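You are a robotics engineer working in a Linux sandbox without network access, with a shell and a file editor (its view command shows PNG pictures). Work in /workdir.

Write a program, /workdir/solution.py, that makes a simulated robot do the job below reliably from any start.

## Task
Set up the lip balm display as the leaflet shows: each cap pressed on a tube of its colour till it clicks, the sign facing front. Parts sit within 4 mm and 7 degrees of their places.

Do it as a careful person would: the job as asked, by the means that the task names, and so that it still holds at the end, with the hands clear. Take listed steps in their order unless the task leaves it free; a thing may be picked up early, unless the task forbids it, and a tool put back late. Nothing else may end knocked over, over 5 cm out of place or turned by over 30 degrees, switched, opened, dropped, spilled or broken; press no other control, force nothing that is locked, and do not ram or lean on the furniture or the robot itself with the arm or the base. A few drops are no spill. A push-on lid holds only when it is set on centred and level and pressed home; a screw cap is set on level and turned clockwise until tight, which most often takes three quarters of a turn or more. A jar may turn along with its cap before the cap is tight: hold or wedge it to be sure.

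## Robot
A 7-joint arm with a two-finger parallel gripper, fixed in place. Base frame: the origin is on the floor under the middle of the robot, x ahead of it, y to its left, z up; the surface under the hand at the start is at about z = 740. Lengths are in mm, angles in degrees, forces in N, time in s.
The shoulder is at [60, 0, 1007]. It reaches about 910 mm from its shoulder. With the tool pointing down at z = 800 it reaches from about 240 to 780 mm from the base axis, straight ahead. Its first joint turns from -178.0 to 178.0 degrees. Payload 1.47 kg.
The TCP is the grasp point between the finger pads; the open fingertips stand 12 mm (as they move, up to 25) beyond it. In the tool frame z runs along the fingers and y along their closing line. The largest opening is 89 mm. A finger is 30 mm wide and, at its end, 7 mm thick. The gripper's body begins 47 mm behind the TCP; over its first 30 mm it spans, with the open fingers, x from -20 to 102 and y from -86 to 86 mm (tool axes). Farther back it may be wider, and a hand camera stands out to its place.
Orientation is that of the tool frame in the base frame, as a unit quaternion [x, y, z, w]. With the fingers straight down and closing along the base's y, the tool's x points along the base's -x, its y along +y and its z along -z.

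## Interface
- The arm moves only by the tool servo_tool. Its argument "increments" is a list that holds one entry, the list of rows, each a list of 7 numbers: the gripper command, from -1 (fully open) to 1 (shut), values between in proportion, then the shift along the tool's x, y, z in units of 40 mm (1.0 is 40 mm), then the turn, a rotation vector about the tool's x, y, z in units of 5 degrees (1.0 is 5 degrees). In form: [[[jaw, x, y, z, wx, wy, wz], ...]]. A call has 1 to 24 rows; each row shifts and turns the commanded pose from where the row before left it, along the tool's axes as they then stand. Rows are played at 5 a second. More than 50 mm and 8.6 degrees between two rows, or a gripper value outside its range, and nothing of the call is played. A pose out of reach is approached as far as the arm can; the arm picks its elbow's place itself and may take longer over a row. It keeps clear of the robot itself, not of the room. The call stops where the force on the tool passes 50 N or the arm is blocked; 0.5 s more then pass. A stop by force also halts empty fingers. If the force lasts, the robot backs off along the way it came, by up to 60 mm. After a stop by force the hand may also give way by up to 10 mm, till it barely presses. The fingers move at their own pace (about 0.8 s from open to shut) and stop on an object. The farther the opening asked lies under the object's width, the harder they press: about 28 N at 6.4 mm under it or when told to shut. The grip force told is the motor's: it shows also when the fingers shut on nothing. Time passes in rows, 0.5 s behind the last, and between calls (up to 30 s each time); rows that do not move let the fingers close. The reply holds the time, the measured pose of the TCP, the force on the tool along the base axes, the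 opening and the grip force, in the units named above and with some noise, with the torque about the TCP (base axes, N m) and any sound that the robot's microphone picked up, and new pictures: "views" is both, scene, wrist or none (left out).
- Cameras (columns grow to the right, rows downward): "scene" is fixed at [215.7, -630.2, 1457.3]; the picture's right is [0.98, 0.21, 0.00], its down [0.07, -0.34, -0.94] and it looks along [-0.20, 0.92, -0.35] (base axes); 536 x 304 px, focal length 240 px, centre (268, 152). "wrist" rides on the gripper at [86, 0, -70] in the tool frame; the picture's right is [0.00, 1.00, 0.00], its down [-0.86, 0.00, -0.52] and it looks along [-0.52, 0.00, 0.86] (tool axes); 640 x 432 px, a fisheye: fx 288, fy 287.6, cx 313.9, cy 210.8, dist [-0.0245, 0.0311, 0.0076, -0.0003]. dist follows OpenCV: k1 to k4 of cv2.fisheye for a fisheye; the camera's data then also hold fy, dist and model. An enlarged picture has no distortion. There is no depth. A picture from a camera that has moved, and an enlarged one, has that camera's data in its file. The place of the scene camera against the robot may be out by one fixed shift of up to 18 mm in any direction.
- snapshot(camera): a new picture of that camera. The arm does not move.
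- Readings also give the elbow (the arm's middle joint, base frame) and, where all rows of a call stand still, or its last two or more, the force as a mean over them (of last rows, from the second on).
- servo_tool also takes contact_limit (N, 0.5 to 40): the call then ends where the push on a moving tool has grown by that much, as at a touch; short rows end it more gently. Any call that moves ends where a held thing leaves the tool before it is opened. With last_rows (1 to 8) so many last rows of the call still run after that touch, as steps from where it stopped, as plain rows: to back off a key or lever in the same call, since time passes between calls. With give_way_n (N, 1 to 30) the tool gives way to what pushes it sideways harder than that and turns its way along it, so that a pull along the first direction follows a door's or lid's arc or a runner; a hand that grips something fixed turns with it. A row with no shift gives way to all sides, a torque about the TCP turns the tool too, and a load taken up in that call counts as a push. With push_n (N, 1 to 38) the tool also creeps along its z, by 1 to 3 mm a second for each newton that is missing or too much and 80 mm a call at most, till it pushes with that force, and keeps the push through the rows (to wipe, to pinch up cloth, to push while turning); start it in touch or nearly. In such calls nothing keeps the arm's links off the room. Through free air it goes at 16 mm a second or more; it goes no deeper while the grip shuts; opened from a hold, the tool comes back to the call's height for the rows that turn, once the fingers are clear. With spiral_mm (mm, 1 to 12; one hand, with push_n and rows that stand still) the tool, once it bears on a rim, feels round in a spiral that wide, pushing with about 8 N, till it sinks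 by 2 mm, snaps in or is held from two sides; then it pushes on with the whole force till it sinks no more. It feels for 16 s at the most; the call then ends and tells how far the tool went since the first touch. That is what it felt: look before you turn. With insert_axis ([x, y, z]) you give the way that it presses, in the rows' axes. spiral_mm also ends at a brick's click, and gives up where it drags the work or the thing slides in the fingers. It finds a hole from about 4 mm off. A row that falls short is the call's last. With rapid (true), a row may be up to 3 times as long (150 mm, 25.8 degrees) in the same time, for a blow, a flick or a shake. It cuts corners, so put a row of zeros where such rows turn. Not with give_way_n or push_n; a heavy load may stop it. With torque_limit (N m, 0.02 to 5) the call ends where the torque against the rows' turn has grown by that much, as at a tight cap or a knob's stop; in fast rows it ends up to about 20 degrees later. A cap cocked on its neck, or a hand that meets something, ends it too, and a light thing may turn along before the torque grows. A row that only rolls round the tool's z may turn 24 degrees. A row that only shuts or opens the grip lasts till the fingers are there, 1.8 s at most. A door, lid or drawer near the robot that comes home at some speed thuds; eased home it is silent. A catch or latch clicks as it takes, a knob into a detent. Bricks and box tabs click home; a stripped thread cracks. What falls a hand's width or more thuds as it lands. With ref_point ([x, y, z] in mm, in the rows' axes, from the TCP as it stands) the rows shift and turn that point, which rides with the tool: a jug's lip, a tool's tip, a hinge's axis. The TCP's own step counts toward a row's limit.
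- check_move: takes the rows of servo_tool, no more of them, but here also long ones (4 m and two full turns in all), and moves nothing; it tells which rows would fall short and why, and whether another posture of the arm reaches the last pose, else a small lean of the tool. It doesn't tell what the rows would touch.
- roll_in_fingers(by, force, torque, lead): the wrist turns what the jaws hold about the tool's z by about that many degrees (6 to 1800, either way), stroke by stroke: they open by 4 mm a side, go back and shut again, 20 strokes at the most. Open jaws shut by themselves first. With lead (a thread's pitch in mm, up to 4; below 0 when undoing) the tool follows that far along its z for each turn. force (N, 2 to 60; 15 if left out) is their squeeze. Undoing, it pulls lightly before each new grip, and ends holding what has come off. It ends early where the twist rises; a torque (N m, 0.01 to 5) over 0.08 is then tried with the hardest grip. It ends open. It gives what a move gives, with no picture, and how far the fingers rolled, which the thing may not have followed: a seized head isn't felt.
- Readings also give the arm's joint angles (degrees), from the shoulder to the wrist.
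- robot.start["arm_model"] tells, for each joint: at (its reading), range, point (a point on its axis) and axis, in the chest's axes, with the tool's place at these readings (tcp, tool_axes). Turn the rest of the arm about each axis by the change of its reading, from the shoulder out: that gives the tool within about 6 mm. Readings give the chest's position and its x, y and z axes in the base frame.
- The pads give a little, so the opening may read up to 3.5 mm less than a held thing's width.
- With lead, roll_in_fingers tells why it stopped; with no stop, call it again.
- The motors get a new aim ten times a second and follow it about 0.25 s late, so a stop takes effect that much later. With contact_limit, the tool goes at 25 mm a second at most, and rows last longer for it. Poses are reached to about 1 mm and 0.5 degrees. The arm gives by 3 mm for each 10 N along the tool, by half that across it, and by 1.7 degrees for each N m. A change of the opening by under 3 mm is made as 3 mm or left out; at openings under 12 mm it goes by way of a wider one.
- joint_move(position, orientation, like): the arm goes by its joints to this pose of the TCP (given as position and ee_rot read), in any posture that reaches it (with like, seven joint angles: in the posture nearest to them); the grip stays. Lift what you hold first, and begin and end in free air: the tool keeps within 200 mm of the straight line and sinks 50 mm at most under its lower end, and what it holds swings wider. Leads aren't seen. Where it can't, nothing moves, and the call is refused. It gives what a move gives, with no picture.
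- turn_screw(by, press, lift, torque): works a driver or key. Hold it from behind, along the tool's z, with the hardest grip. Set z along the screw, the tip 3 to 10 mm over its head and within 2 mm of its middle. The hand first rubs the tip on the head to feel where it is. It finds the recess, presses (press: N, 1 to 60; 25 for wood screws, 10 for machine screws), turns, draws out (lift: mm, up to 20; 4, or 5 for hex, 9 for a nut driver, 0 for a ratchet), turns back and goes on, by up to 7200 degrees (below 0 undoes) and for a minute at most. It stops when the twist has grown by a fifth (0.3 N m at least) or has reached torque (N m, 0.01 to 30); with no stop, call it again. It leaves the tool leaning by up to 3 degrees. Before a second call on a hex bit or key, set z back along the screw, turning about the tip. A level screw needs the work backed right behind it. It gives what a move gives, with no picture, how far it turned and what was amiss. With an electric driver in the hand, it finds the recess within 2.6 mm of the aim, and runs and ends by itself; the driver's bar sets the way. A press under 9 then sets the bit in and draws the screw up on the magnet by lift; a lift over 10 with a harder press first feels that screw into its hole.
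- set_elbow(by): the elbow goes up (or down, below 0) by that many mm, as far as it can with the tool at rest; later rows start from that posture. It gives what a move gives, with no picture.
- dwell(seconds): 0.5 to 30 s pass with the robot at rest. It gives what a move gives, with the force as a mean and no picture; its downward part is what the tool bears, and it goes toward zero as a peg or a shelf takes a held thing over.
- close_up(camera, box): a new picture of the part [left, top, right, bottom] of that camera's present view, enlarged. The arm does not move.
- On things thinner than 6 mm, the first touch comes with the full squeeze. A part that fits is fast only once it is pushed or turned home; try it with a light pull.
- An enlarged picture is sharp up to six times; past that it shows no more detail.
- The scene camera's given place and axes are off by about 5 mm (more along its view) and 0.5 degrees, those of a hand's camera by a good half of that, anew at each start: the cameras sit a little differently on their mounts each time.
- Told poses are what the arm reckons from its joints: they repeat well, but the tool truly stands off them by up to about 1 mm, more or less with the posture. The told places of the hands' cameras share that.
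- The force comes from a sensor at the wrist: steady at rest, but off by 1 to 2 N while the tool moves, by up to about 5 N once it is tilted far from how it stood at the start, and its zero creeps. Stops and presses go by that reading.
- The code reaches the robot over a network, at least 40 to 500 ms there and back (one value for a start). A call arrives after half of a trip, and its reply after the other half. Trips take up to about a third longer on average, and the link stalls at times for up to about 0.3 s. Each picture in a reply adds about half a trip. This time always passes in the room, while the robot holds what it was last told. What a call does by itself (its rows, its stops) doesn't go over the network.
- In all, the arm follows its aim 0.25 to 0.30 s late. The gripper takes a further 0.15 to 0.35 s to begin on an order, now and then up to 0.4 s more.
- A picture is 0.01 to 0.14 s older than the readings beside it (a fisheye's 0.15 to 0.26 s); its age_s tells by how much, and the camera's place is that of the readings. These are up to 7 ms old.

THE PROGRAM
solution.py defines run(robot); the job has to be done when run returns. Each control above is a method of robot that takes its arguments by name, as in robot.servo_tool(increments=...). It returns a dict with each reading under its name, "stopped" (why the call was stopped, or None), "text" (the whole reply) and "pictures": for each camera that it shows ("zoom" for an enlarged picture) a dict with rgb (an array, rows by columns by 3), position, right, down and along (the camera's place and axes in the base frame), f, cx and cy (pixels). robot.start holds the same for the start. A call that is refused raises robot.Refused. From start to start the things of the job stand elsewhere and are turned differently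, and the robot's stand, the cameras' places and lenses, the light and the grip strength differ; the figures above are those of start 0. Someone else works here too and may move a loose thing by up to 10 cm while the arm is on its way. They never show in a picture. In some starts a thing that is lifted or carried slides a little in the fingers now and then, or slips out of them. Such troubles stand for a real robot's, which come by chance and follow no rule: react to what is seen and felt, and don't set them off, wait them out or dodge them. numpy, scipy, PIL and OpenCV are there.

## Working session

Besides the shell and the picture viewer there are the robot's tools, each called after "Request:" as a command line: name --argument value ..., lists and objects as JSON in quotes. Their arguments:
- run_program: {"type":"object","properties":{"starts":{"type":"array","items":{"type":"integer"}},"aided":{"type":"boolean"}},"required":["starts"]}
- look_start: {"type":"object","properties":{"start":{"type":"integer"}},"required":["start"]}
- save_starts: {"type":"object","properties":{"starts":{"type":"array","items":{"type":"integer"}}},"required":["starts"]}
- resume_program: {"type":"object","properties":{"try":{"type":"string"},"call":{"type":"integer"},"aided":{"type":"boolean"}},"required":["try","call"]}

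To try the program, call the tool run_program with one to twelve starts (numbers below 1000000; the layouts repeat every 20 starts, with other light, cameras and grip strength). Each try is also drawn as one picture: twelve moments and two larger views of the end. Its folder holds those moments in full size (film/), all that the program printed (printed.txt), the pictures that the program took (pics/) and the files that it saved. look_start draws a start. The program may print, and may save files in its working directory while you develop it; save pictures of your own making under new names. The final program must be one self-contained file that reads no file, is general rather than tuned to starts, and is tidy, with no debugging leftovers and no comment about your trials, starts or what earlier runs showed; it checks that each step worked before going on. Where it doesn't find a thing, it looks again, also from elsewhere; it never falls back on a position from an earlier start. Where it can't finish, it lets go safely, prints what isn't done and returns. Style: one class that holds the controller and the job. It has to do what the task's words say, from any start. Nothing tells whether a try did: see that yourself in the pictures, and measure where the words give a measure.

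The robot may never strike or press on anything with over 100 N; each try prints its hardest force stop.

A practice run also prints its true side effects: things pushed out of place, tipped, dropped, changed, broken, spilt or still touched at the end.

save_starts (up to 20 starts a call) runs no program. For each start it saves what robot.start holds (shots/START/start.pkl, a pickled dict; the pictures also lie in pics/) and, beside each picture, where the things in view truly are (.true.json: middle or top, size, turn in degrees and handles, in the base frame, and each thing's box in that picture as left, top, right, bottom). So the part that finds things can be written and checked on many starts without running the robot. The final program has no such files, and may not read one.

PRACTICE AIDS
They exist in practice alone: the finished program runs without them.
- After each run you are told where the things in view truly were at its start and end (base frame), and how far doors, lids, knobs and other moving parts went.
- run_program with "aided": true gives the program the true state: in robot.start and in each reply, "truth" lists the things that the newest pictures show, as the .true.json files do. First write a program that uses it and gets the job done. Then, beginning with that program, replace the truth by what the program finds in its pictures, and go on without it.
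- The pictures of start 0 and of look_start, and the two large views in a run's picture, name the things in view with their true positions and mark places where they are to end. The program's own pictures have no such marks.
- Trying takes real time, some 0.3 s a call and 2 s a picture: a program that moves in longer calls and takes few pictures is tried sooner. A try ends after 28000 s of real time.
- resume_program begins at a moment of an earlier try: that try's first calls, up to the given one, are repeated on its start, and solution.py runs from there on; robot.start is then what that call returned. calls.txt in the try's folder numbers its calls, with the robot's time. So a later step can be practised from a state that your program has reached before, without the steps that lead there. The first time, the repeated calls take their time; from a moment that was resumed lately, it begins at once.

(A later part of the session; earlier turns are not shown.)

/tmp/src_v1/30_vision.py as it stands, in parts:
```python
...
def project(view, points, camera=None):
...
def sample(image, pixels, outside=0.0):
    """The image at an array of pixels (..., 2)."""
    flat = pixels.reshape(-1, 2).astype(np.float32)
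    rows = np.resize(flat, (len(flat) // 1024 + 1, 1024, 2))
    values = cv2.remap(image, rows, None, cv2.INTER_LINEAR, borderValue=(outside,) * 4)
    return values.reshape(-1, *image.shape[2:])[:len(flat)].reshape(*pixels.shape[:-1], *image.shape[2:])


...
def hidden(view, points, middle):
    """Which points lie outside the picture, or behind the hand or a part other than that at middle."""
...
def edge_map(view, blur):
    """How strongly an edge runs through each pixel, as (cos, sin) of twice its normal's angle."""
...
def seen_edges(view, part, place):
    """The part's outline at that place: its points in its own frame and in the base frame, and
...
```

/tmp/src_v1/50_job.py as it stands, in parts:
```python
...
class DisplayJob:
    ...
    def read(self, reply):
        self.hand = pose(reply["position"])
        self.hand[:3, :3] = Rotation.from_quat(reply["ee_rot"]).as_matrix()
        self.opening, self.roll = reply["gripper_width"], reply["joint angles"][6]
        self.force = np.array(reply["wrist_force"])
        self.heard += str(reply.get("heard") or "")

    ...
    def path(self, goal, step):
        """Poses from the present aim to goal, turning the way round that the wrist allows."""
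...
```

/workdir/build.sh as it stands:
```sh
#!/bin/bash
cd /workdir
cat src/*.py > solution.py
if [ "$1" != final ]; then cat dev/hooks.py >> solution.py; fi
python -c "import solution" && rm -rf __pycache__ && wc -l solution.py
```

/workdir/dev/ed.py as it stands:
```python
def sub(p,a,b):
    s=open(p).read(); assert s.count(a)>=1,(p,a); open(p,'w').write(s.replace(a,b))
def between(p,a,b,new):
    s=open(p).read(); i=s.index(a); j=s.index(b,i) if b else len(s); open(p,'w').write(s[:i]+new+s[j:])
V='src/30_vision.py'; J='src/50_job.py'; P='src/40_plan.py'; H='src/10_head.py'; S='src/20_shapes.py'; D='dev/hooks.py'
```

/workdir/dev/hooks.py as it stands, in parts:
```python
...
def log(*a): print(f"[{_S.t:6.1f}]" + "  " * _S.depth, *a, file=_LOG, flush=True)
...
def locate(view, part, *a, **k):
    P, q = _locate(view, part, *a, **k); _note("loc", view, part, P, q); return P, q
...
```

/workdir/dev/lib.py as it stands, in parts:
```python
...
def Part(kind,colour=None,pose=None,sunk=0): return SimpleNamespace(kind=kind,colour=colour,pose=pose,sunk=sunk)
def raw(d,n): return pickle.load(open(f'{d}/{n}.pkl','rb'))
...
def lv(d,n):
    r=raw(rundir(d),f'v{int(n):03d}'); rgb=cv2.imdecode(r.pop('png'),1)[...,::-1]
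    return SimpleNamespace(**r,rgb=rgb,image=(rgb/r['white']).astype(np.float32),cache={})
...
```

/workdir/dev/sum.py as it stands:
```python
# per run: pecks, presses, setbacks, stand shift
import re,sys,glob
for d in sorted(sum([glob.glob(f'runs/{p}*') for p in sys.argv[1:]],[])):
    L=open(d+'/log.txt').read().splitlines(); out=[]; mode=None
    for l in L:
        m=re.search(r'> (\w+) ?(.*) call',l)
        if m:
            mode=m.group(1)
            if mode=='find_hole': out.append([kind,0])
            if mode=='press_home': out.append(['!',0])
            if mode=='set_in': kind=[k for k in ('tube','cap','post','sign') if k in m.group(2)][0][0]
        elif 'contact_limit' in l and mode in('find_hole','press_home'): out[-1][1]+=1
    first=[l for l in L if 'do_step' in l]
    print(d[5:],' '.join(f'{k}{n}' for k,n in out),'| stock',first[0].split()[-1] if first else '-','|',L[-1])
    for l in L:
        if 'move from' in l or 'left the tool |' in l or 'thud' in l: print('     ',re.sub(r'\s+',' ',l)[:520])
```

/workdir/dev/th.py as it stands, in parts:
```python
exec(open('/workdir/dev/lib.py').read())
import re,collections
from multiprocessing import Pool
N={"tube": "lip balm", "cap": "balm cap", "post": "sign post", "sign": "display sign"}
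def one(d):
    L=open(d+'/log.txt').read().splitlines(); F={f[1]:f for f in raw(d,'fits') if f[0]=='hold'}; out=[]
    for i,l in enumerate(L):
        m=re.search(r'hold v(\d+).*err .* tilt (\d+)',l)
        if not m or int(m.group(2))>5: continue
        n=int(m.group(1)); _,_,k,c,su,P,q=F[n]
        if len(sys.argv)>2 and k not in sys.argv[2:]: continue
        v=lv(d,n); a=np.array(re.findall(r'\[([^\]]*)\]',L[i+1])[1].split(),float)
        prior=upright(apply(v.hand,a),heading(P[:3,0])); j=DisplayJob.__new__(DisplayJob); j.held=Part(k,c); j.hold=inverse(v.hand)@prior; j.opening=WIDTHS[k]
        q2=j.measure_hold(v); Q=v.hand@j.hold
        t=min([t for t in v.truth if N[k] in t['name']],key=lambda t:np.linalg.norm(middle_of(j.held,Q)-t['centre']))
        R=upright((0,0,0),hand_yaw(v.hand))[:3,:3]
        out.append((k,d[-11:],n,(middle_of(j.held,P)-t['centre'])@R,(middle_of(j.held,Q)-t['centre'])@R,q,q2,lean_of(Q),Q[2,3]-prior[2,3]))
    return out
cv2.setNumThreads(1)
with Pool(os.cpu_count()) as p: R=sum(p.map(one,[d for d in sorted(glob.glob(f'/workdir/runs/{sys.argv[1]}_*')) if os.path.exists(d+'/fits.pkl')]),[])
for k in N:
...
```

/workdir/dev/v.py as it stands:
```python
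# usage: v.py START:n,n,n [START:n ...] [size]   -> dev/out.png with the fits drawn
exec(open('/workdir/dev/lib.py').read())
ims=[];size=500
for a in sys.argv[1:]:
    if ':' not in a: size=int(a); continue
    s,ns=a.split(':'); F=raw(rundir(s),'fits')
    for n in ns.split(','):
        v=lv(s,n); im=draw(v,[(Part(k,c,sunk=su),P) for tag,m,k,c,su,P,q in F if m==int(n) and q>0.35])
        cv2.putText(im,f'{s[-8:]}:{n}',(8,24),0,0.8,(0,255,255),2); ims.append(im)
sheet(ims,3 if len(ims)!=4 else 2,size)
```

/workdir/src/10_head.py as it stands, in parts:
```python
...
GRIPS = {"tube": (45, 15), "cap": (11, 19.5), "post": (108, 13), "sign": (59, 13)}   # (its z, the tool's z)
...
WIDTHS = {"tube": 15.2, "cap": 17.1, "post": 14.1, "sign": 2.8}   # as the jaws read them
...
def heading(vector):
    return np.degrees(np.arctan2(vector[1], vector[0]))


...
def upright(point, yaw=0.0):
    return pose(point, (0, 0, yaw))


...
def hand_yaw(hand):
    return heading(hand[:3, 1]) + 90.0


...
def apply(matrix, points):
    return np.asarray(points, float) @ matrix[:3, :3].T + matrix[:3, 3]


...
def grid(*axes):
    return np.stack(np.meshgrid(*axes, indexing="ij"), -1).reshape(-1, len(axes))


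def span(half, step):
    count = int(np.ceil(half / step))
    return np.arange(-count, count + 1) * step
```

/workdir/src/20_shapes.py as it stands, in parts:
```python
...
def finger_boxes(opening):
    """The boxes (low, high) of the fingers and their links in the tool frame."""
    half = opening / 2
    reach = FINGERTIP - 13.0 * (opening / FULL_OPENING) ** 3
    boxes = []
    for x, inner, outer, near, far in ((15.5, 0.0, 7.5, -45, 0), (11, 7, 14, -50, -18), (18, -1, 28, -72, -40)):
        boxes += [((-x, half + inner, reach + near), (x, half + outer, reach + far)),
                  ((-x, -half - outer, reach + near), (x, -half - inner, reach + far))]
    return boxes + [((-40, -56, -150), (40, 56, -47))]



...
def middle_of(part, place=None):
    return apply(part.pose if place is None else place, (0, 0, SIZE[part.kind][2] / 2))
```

View /workdir/start0/pics/000_scene.png

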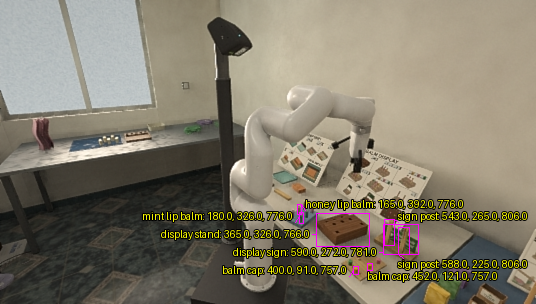

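View /workdir/start0/pics/000_wrist.png

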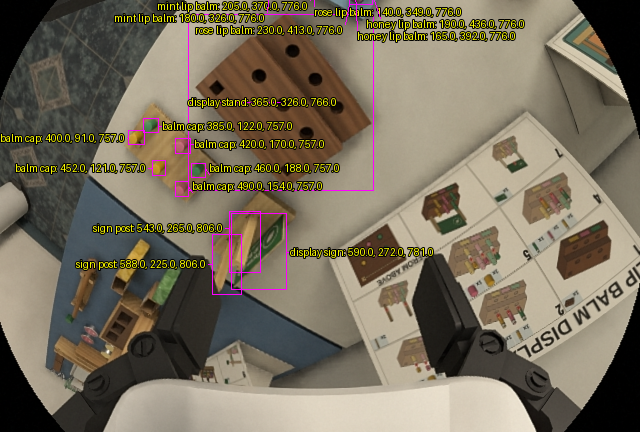

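```bash
cd /workdir && ls runs | tr '\n' ' '; cat > /tmp/e.py <<'EOF'
exec(open('dev/ed.py').read())
sub(J,"-np.arange(-2, 13.0), 0.7, (2, 0.3, 0.3), 5)","-np.arange(0, 13.0), 0.7, (2, 0.3, 0.3), 5)")
sub(J,"if better > quality - 0.02 and abs(slid[2, 3] - place[2, 3]) > 1.3:","if better > quality - 0.02 and slid[2, 3] < place[2, 3] - 2:")
EOF
python /tmp/e.py && ./build.sh && python dev/th.py '0[12][078]'
```

```text
002_start1 003_start0 004_start0 005_start0 006_start0 007_start0 008_start0 009_start0 010_start22 010_start24 010_start28 010_start33 010_start37 010_start46 011_start0 012_start0 013_start0 014_start0 015_start0 016_start0 017_start0 017_start22 017_start23 018_start21 018_start24 018_start25 018_start26 018_start27 018_start28 018_start29 018_start30 018_start31 020_start24 020_start25 020_start27 020_start32 020_start33 020_start34 020_start35 020_start36 020_start37 020_start38 020_start39 1282 solution.py
tube 137 old mean [-0.44 -0.14 -0.08] sd [0.79 0.68 0.43] new mean [-0.44 -0.14 -0.08] sd [0.8  0.69 0.43] qmin 0.76
    /017_start0 24 old [ 2.5 -0.1  2.3] new [ 2.5 -0.1  2.3] q 0.85 0.85 lean 0.8 dz -0.1
cap 132 old mean [-0.49 -0.14 -0.18] sd [0.7  0.62 0.39] new mean [-0.49 -0.14 -0.19] sd [0.71 0.63 0.4 ] qmin 0.74
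    /017_start0 64 old [-1.1 -1.2 -1.6] new [-1.1 -1.2 -1.6] q 0.86 0.83 lean 0.1 dz 0.0
    017_start22 70 old [-1.5 -1.  -1.5] new [-1.5 -1.  -1.9] q 1.00 0.74 lean 0.0 dz 0.0
    020_start34 47 old [-1.  -1.2 -0.4] new [-0.7 -1.2 -0.1] q 1.00 1.00 lean 0.1 dz -5.6
post 42 old mean [-0.13  0.08  0.01] sd [1.28 0.68 0.78] new mean [-0.45  0.05 -0.19] sd [0.87 0.7  0.83] qmin 0.71
    017_start22 86 old [ 3.3 -0.5  0.2] new [-2.1 -0.3 -1.9] q 0.86 0.85 lean 0.3 dz -2.1
    018_start26 131 old [-0.2 -0.1  0.7] new [1.1 0.3 2.2] q 0.75 0.84 lean 0.4 dz 1.5
    018_start28 67 old [-1.5  0.2 -0.3] new [ 2.7  0.  -0.3] q 0.84 0.84 lean 0.1 dz 0.0
    020_start33 71 old [3.4 1.4 3. ] new [-0.4  1.4  0.3] q 0.87 0.94 lean 0.0 dz -2.7
    020_start34 79 old [-2.5 -0.3 -1.7] new [-1.3 -0.7  0.7] q 0.93 0.73 lean 0.5 dz -0.0
    020_start36 74 old [2.3 0.6 2.2] new [-1.3  0.3 -0.9] q 0.81 0.97 lean 0.3 dz -3.1
    020_start37 89 old [ 0.4  0.7 -0.1] new [-0.6  0.7 -3.7] q 0.94 0.94 lean 0.1 dz -3.6
    020_start39 85 old [-0.  -0.8  1.3] new [-1.4 -0.6 -0.9] q 0.85 0.92 lean 0.2 dz -2.7
sign 21 old mean [0.32 0.01 0.22] sd [0.78 0.76 2.55] new mean [ 0.88  0.04 -0.09] sd [1.99 0.74 1.97] qmin 0.8
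    017_start22 90 old [ 0.9 -1.1  0.7] new [ 8.8 -1.   0.6] q 0.82 0.80 lean 0.3 dz -0.0
    017_start23 75 old [ 2.2  0.3 -0.3] new [ 2.3  0.4 -2.6] q 0.95 0.97 lean 0.0 dz -2.3
    018_start24 73 old [1.3 0.2 4.2] new [0.7 0.3 0.3] q 0.93 0.96 lean 0.2 dz -3.9
    018_start26 139 old [0.5 1.  3.6] new [0.5 1.  3.6] q 0.94 0.98 lean 0.2 dz -0.0
    020_start34 83 old [ 0.3 -1.1  6.3] new [ 0.5 -1.1  4. ] q 0.90 1.00 lean 0.5 dz -2.3
    020_start36 82 old [-0.6 -0.4 -0.3] new [ 3.  -0.5 -6.6] q 0.89 0.97 lean 0.0 dz -6.4
    020_start38 136 old [-0.4 -1.1 -8. ] new [-0.1 -0.8  0.2] q 0.90 0.96 lean 0.2 dz -0.0
```

```bash
cd /workdir && cat dev/lib.py | head -60; python dev/sum.py 020; python dev/v.py 017_start22:90 020_start36:82 020_start38:136 020_start34:83 600
```

```text
import pickle,glob,time,sys,os
for f in sorted(glob.glob('/workdir/src/*.py')): exec(compile(open(f).read(),f,'exec'))
np.set_printoptions(precision=2,suppress=True,linewidth=200)
def Part(kind,colour=None,pose=None,sunk=0): return SimpleNamespace(kind=kind,colour=colour,pose=pose,sunk=sunk)
def raw(d,n): return pickle.load(open(f'{d}/{n}.pkl','rb'))
def getview(d,n,mount=np.eye(4),white=None):
    r=raw(d,n); pic=list(r['pics'].values())[0]; H=pose(r['p']); H[:3,:3]=r['R']
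    if white is None: white=table_colour(pic['rgb'])
    return make_view(pic,mount,white,H,r['o']['gripper_width'])
def rundir(s): return s if '/' in str(s) else sorted(glob.glob(f'/workdir/runs/*_start{s}'))[-1]
def lv(d,n):
    r=raw(rundir(d),f'v{int(n):03d}'); rgb=cv2.imdecode(r.pop('png'),1)[...,::-1]
    return SimpleNamespace(**r,rgb=rgb,image=(rgb/r['white']).astype(np.float32),cache={})
def draw(view,items,im=None):
    im=np.clip(view.image[...,::-1]*150,0,255).astype(np.uint8).copy() if im is None else im
    for part,place in items:
        _,P,_=seen_edges(view,part,place); h=hidden(view,P,middle_of(part,place))
        for a,k in zip(project(view,P),h):
            if abs(a).max()<5000: cv2.circle(im,tuple(np.round(a*8).astype(int)),8,(255,128,0) if k else (0,0,255),-1,cv2.LINE_AA,shift=3)
    return im
def sheet(ims,k=3,size=640,name='/workdir/dev/out.png'):
    ims=[cv2.copyMakeBorder(i,0,max(0,640-i.shape[0]),0,max(0,640-i.shape[1]),0) for i in ims]
    ims=[cv2.resize(i,(size,size),interpolation=cv2.INTER_AREA) for i in ims]
    k=min(k,len(ims))
    while len(ims)%k: ims.append(ims[0]*0)
    cv2.imwrite(name,np.vstack([np.hstack(ims[i:i+k]) for i in range(0,len(ims),k)]))
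def desc(P): return f'{P[:3,3].round(2)} yaw {heading(P[:3,0]):.2f} lean {lean_of(P):.2f}'
020_start24 t4 t1 t1 c1 !1 c1 !2 c1 !2 t1 t1 | stock 34 | [ 478.3] end cpu 77
      [ 350.4] call 216 {} p [470.7, 336.6, 945.9] F [-0.3, 0.0, 0.1] w 0.0 q7 45.4 | row 10: the held thing left the tool | thud
      [ 350.4] move from [349.4 493.5 945.2] yaw 55.0 lean 179.9 to [522. 271. 944.9] yaw -37.8 lean 180.0 at [470.7 336.6 945.9] yaw -10.4 lean 179.8 over -151 [61.0, 13.5, -23.8, 104.9, 6.1, 62.6, 45.4] [134.1, 91.1, 1280.8] time_s: 350.4 position: [470.7, 336.6, 945.9] ee_rot: [0.996, -0.091, 0.001, -0.001] wrist_force: [-0.3, 0.0, 0.1] moment: [-0.03, -0.05, -0.01] gripper_width: 0.0 grip_force: 19.0 joint angles: [61.0, 13.5, -23.8, 104.9, 6.1, 62.6, 45.4] elbow: [134.1, 91.1, 1280.8] joints allow a turn about the t
020_start25 t1 t1 t1 c1 !1 c1 !1 c1 !2 t1 t1 t1 c29 c29 c29 c29 c29 c29 c29 c29 | stock 41 | [1264.7] end cpu 92
      [ 394.7] call 234 {} p [515.2, 204.5, 915.2] F [-0.6, 0.1, 0.4] w 0.0 q7 20.9 | row 5: the held thing left the tool | thud
      [ 394.7] move from [592.7 127.9 915.3] yaw 18.8 lean 179.9 to [493.5 225.9 915.2] yaw -26.1 lean 180.0 at [515.2 204.5 915.2] yaw -16.1 lean 179.8 over -192 [90.3, 24.6, -73.2, 114.4, 27.0, 60.8, 20.9] [110.1, 136.0, 1266.9] time_s: 394.7 position: [515.2, 204.5, 915.2] ee_rot: [0.99, -0.14, 0.002, 0.0] wrist_force: [-0.6, 0.1, 0.4] moment: [0.0, -0.08, 0.01] gripper_width: 0.0 grip_force: 22.4 joint angles: [90.3, 24.6, -73.2, 114.4, 27.0, 60.8, 20.9] elbow: [110.1, 136.0, 1266.9] joints allow a turn about the too
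      [1245.4] call 861 {} p [383.2, 200.9, 1027.2] F [0.3, -0.5, 0.2] w 0.0 q7 61.3 | row 5: the held thing left the tool | thud, thud
      [1245.4] move from [ 330.8 188.3 1080. ] yaw 34.8 lean 150.0 to [495.4 226.3 915.2] yaw -26.1 lean 179.9 at [ 383.2 200.9 1027.2] yaw 15.2 lean 159.7 over -321 [102.5, -57.4, -46.4, 139.4, -55.5, 78.0, 61.3] [146.0, -213.8, 1195.1] time_s: 1245.4 position: [383.2, 200.9, 1027.2] ee_rot: [0.976, 0.13, 0.175, -0.023] wrist_force: [0.3, -0.5, 0.2] moment: [0.04, 0.05, 0.02] gripper_width: 0.0 grip_force: 22.3 joint angles: [102.5, -57.4, -46.4, 139.4, -55.5, 78.0, 61.3] elbow: [146.0, -213.8, 1195.1] joints allow a tu
020_start27 t1 t1 t1 c1 c1 !1 c1 !1 t1 t1 t1 c1 !1 c1 c1 !1 p1 p4 s2 | stock 52 | [ 657.6] end cpu 39
020_start32 t1 t1 t4 c1 c1 !1 c1 !1 t1 t1 t1 c1 !2 c1 !1 c1 !1 p5 p1 s2 | stock 39 | [ 655.8] end cpu 37
020_start33 t1 t1 t1 c1 !1 c1 c1 !1 t1 t1 t1 c1 !2 c1 !1 c1 !1 p26 !1 p1 s2 | stock 36 | [ 695.9] end cpu 33
020_start34 t1 t1 t1 c1 !2 c1 !1 c1 !1 t1 t1 t1 c1 !3 c1 !2 c1 !1 p1 p4 s1 !1 | stock 40 | [ 724.0] end cpu 36
020_start35 t1 t1 t1 c1 !1 c1 !2 c1 !1 t1 t1 t1 c1 !1 c1 !1 c1 !2 p1 p1 s2 | stock 40 | [ 581.6] end cpu 39
020_start36 t1 t1 t1 c1 !1 c1 !1 c1 !1 t1 t1 t1 c1 !1 c1 !1 c1 !1 p3 p1 s2 | stock 40 | [ 589.3] end cpu 39
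020_start37 t1 t1 t1 c1 !1 c1 !1 c1 !1 t1 t1 t1 c1 !1 c1 !1 c1 !1 p29 p4 !1 p1 s2 | stock 50 | [ 680.2] end cpu 45
020_start38 t1 t1 t1 c1 !1 c1 !1 c1 !1 t1 t1 t1 c1 !1 c1 !1 c1 !2 p2 p2 s6 !1 | stock 43 | [ 796.8] end cpu 85
      [ 126.1] move from [384.4 453.6 910.9] yaw 57.8 lean 179.6 to [384.9 454.4 848.5] yaw 58.0 lean 180.0 at [384.4 453.4 879.8] yaw 57.7 lean 179.9 over -146 [175.4, -63.3, -93.6, 98.8, -64.1, 82.8, 34.0] [327.3, 30.9, 1136.1] time_s: 126.1 position: [384.4, 453.4, 879.8] ee_rot: [0.876, 0.483, 0.001, 0.0] wrist_force: [-0.1, 0.0, -0.1] moment: [0.01, -0.01, 0.0] gripper_width: 25.2 grip_force: 0.1 joint angles: [175.4, -63.3, -93.6, 98.8, -64.1, 82.8, 34.0] elbow: [327.3, 30.9, 1136.1] out of reach, approached as far
      [ 194.4] move from [385.7 454. 829. ] yaw 59.6 lean 179.9 to [385.7 454. 945. ] yaw 59.6 lean 179.9 at [386.9 453.9 875.9] yaw 59.6 lean 179.9 over -145 [175.5, -70.4, -88.9, 98.0, -70.4, 88.3, 33.8] [339.2, 30.9, 1106.0] time_s: 194.4 position: [386.9, 453.9, 875.9] ee_rot: [0.868, 0.497, 0.0, -0.001] wrist_force: [0.0, 0.0, -0.4] moment: [0.01, 0.01, -0.01] gripper_width: 15.1 grip_force: 28.0 joint angles: [175.5, -70.4, -88.9, 98.0, -70.4, 88.3, 33.8] elbow: [339.2, 30.9, 1106.0] out of reach, approached as far
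020_start39 t1 t1 t1 c1 !1 c1 !1 c1 !1 t1 t1 t1 c1 !2 c1 !1 c1 !1 p6 p1 s2 | stock 47 | [ 742.0] end cpu 43Traceback (most recent call last):
  File "/workdir/dev/v.py", line 6, in <module>
    s,ns=a.split(':'); F=raw(rundir(s),'fits')
                             ~~~~~~^^^
  File "<string>", line 10, in rundir
IndexError: list index out of range
```

View /workdir/dev/out.png

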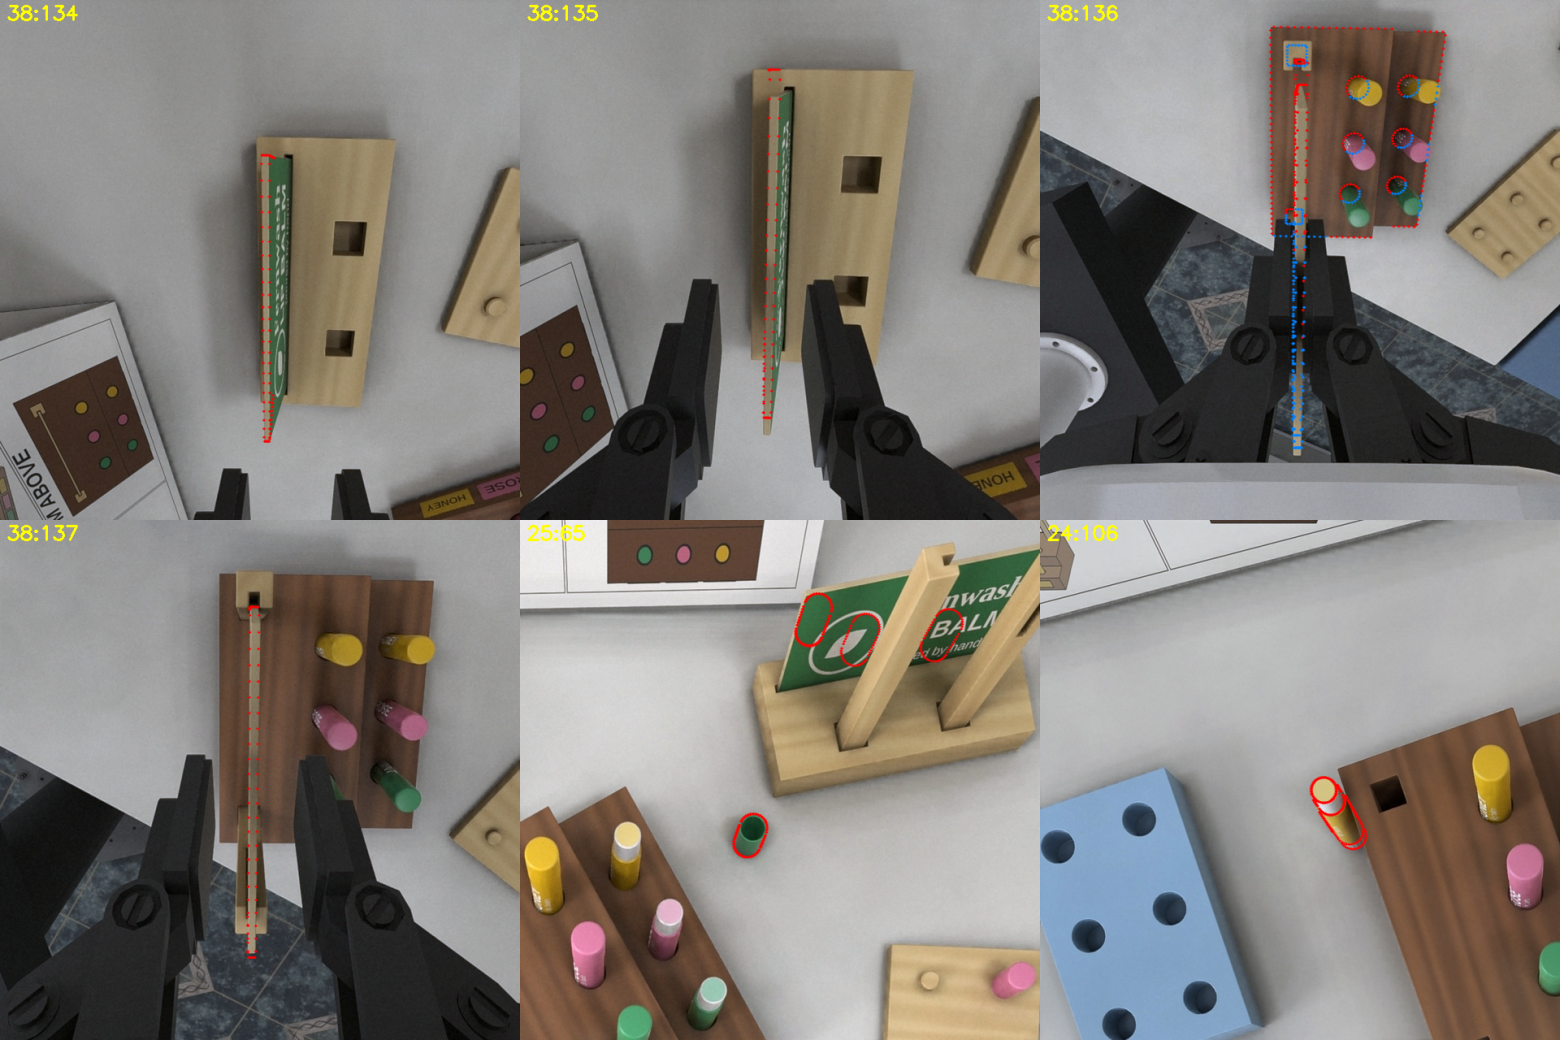

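```bash
cd /workdir && python dev/v.py runs/017_start22:90 runs/020_start36:82 runs/020_start34:83 runs/020_start37:89 640
```

```text
(no output)
```

View /workdir/dev/out.png

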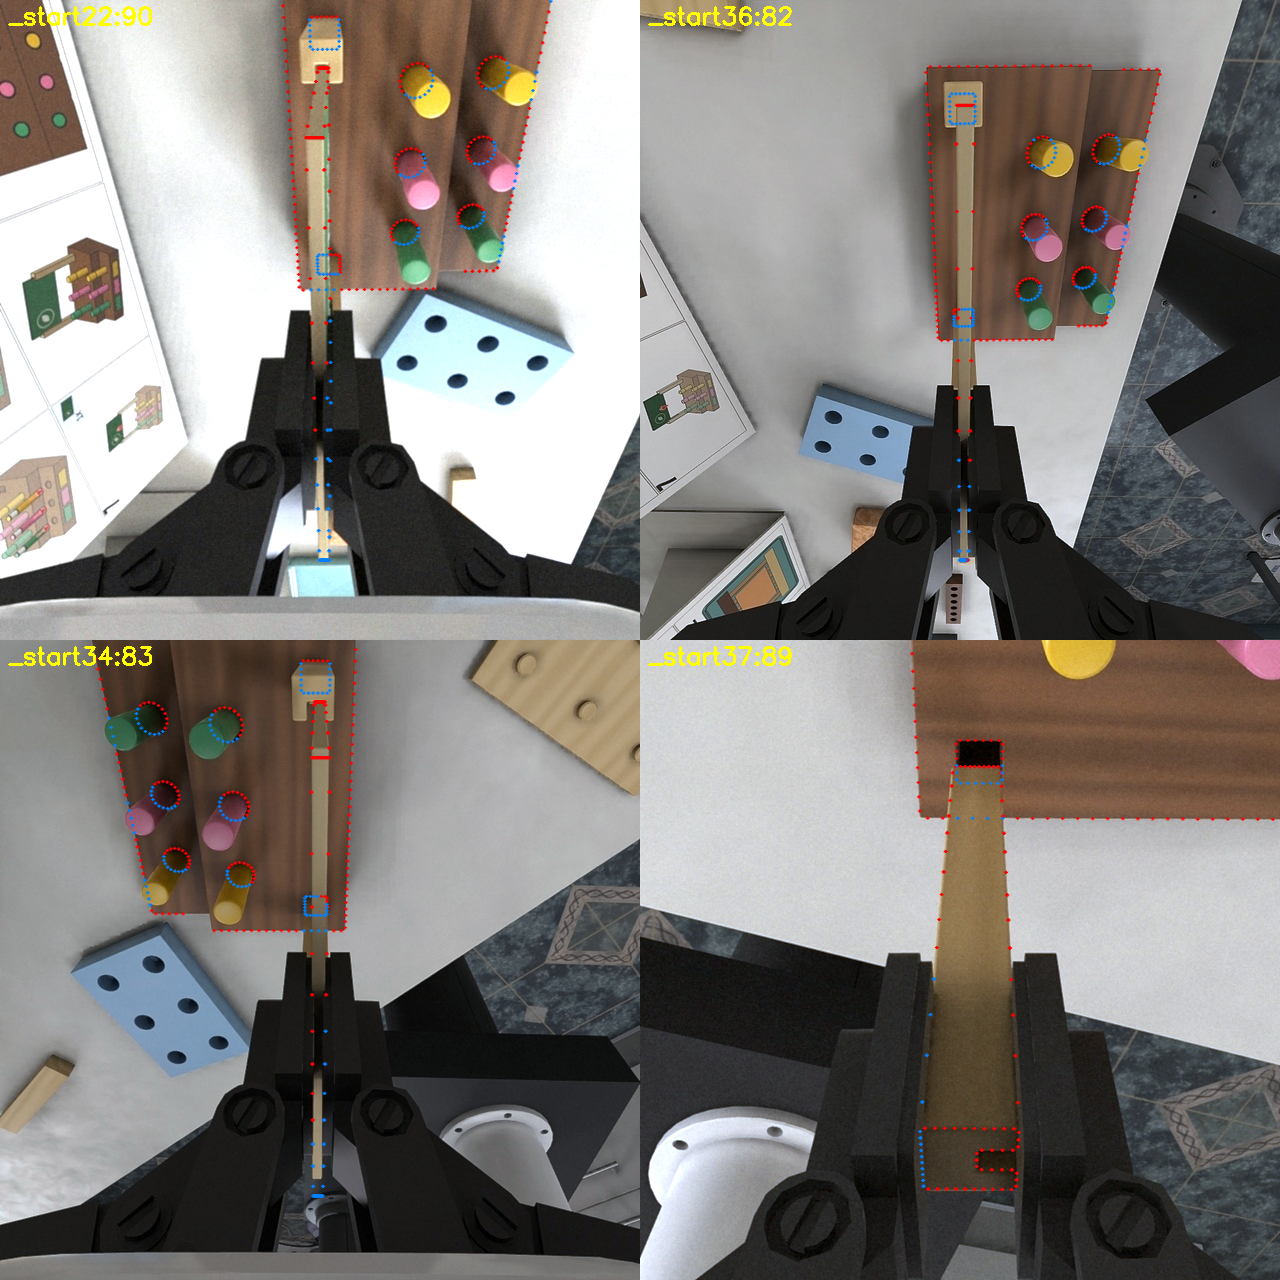

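```bash
cd /workdir && cat > /tmp/e.py <<'EOF'
exec(open('dev/ed.py').read())
sub(S,"(18, -1, 28, -72, -40)","(18, 0, 28, -72, -40)")
EOF
python /tmp/e.py && ./build.sh && python dev/th.py '0[12][078]' sign post
```

```text
1282 solution.py
post 42 old mean [-0.13  0.08  0.01] sd [1.28 0.68 0.78] new mean [-0.45  0.05 -0.19] sd [0.87 0.7  0.83] qmin 0.71
    017_start22 86 old [ 3.3 -0.5  0.2] new [-2.1 -0.3 -1.9] q 0.86 0.85 lean 0.3 dz -2.1
    018_start26 131 old [-0.2 -0.1  0.7] new [1.1 0.3 2.2] q 0.75 0.84 lean 0.4 dz 1.5
    018_start28 67 old [-1.5  0.2 -0.3] new [ 2.7  0.  -0.3] q 0.84 0.84 lean 0.1 dz 0.0
    020_start33 71 old [3.4 1.4 3. ] new [-0.4  1.4  0.3] q 0.87 0.94 lean 0.0 dz -2.7
    020_start34 79 old [-2.5 -0.3 -1.7] new [-1.3 -0.7  0.7] q 0.93 0.73 lean 0.5 dz -0.0
    020_start36 74 old [2.3 0.6 2.2] new [-1.3  0.3 -0.9] q 0.81 0.97 lean 0.3 dz -3.1
    020_start37 89 old [ 0.4  0.7 -0.1] new [-0.6  0.7 -3.7] q 0.94 0.94 lean 0.1 dz -3.6
    020_start39 85 old [-0.  -0.8  1.3] new [-1.4 -0.6 -0.9] q 0.85 0.92 lean 0.2 dz -2.7
sign 21 old mean [0.32 0.01 0.22] sd [0.78 0.76 2.55] new mean [ 0.88  0.04 -0.09] sd [1.99 0.74 1.97] qmin 0.8
    017_start22 90 old [ 0.9 -1.1  0.7] new [ 8.8 -1.   0.6] q 0.82 0.80 lean 0.3 dz -0.0
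    017_start23 75 old [ 2.2  0.3 -0.3] new [ 2.3  0.4 -2.6] q 0.95 0.97 lean 0.0 dz -2.3
    018_start24 73 old [1.3 0.2 4.2] new [0.7 0.3 0.3] q 0.93 0.96 lean 0.2 dz -3.9
    018_start26 139 old [0.5 1.  3.6] new [0.5 1.  3.6] q 0.94 0.98 lean 0.2 dz -0.0
    020_start34 83 old [ 0.3 -1.1  6.3] new [ 0.5 -1.1  4. ] q 0.90 1.00 lean 0.5 dz -2.3
    020_start36 82 old [-0.6 -0.4 -0.3] new [ 3.  -0.5 -6.6] q 0.89 0.97 lean 0.0 dz -6.4
    020_start38 136 old [-0.4 -1.1 -8. ] new [-0.1 -0.8  0.2] q 0.90 0.96 lean 0.2 dz -0.0
```

```bash
cd /workdir && sed -i 's/        prior=upright/        v.fingers=[(v.hand,a_,b_) for a_,b_ in finger_boxes(WIDTHS[k])]\n        prior=upright/' dev/th.py && python dev/th.py '0[12][078]' sign post
```

```text
post 42 old mean [-0.13  0.08  0.01] sd [1.28 0.68 0.78] new mean [-0.37  0.06 -0.23] sd [1.02 0.71 0.77] qmin 0.62
    018_start28 63 old [-1.3  0.2 -0. ] new [ 2.6  0.5 -0. ] q 0.87 0.82 lean 0.1 dz -0.0
    018_start28 67 old [-1.5  0.2 -0.3] new [ 2.7  0.  -0.3] q 0.84 0.84 lean 0.1 dz 0.0
    018_start31 73 old [-0.5 -0.5  0.3] new [-3.2 -0.6 -2.2] q 0.76 0.94 lean 1.6 dz -2.5
    020_start33 71 old [3.4 1.4 3. ] new [-0.4  1.4  0.3] q 0.87 0.94 lean 0.0 dz -2.7
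    020_start34 79 old [-2.5 -0.3 -1.7] new [-1.3 -0.7  0.7] q 0.93 0.73 lean 0.5 dz -0.0
    020_start36 74 old [2.3 0.6 2.2] new [-1.3  0.3 -0.9] q 0.81 0.97 lean 0.3 dz -3.1
    020_start37 89 old [ 0.4  0.7 -0.1] new [-0.6  0.7 -3.7] q 0.94 0.94 lean 0.1 dz -3.6
    020_start39 85 old [-0.  -0.8  1.3] new [-1.4 -0.6 -1. ] q 0.85 0.92 lean 0.3 dz -2.8
sign 21 old mean [0.32 0.01 0.22] sd [0.78 0.76 2.55] new mean [1.05 0.02 0.06] sd [2.24 0.73 1.8 ] qmin 0.77
    017_start22 90 old [ 0.9 -1.1  0.7] new [ 8.8 -1.   0.6] q 0.82 0.80 lean 0.3 dz -0.0
    017_start23 75 old [ 2.2  0.3 -0.3] new [ 5.9  0.3 -0.3] q 0.95 0.82 lean 0.0 dz -0.0
    018_start24 73 old [1.3 0.2 4.2] new [0.7 0.1 0.5] q 0.93 0.95 lean 0.1 dz -3.7
    018_start26 139 old [0.5 1.  3.6] new [0.5 1.  3.6] q 0.94 0.98 lean 0.2 dz -0.0
    020_start34 83 old [ 0.3 -1.1  6.3] new [ 0.5 -1.1  4. ] q 0.90 1.00 lean 0.5 dz -2.3
    020_start36 82 old [-0.6 -0.4 -0.3] new [ 3.  -0.5 -6.1] q 0.89 0.84 lean 0.0 dz -5.9
    020_start38 136 old [-0.4 -1.1 -8. ] new [-0.1 -0.9  0.2] q 0.90 0.98 lean 0.2 dz -0.0
```

```bash
cd /workdir && cat > dev/tl.py <<'EOF'
exec(open('/workdir/dev/lib.py').read())
import re
from multiprocessing import Pool
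N={"tube": "lip balm", "cap": "balm cap", "post": "sign post", "sign": "display sign"}
def one(d):
    L=open(d+'/log.txt').read().splitlines(); F={f[1]:f for f in raw(d,'fits') if f[0]=='hold'}; out=[]
    for i,l in enumerate(L):
        m=re.search(r'hold v(\d+).*err .* tilt (\d+)',l)
        if not m or int(m.group(2))>5: continue
        n=int(m.group(1)); _,_,k,c,su,P,q=F[n]
        if k not in sys.argv[2:]: continue
        v=lv(d,n); a=np.array(re.findall(r'\[([^\]]*)\]',L[i+1])[1].split(),float)
        v.fingers=[(v.hand,a_,b_) for a_,b_ in finger_boxes(WIDTHS[k])]
        prior=upright(apply(v.hand,a),heading(P[:3,0])); part=Part(k,c)
        frame=upright(apply(v.hand,(0,0,GRIPS[k][1])),hand_yaw(v.hand)); R=frame[:3,:3]
        place,q=locate(v,part,[prior],grid([0],span(1.4,.7),[0])@R.T,0.7,(0.01,0.5,0.01,0.3,0.01,0.4),frame,1)
        t=min([t for t in v.truth if N[k] in t['name']],key=lambda t:np.linalg.norm(middle_of(part,place)-t['centre']))
        _,pts,nor=seen_edges(v,part,place); keep=~hidden(v,pts,middle_of(part,place))&(abs(nor[:,1])>0.7); pts,nor=pts[keep],nor[keep]
        xs=span(12,.25); zs=-np.arange(-3,12.1,.25); sh=grid(xs,[0],zs)
        dbl=np.stack([nor[:,0]**2-nor[:,1]**2,2*nor.prod(1)],1)
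        sc=np.maximum((sample(edge_map(v,1.5),project(v,pts+(sh@R.T)[:,None]))*dbl).sum(2),0).mean(1).reshape(len(xs),len(zs))
        out.append((k,d[-11:],n,(t['centre']-middle_of(part,place))@R,sc,len(pts)))
    return out
cv2.setNumThreads(1)
with Pool(os.cpu_count()) as p: R=sum(p.map(one,[d for d in sorted(glob.glob(f'/workdir/runs/{sys.argv[1]}_*')) if os.path.exists(d+'/fits.pkl')]),[])
pickle.dump(R,open('/tmp/land.pkl','wb'))
ims=[]
for k,d,n,e,sc,np_ in R:
    im=cv2.applyColorMap(np.clip(sc.T/0.6*255,0,255).astype(np.uint8),cv2.COLORMAP_VIRIDIS); im=cv2.resize(im,None,fx=2,fy=2)
    cv2.drawMarker(im,(97,25),(255,255,255),0,8); cv2.circle(im,(int(97+e[0]*8),int(25-e[2]*8)),4,(0,0,255),1)
    cv2.putText(im,f'{d[-2:]}:{n} {np_}',(2,116),0,0.4,(255,255,255)); ims.append(cv2.copyMakeBorder(im,0,2,0,2,0))
while len(ims)%7: ims.append(ims[0]*0)
cv2.imwrite('/workdir/dev/out.png',np.vstack([np.hstack(ims[i:i+7]) for i in range(0,len(ims),7)]))
EOF
python dev/tl.py '0[12][078]' sign post
```

```text
(no output)
```

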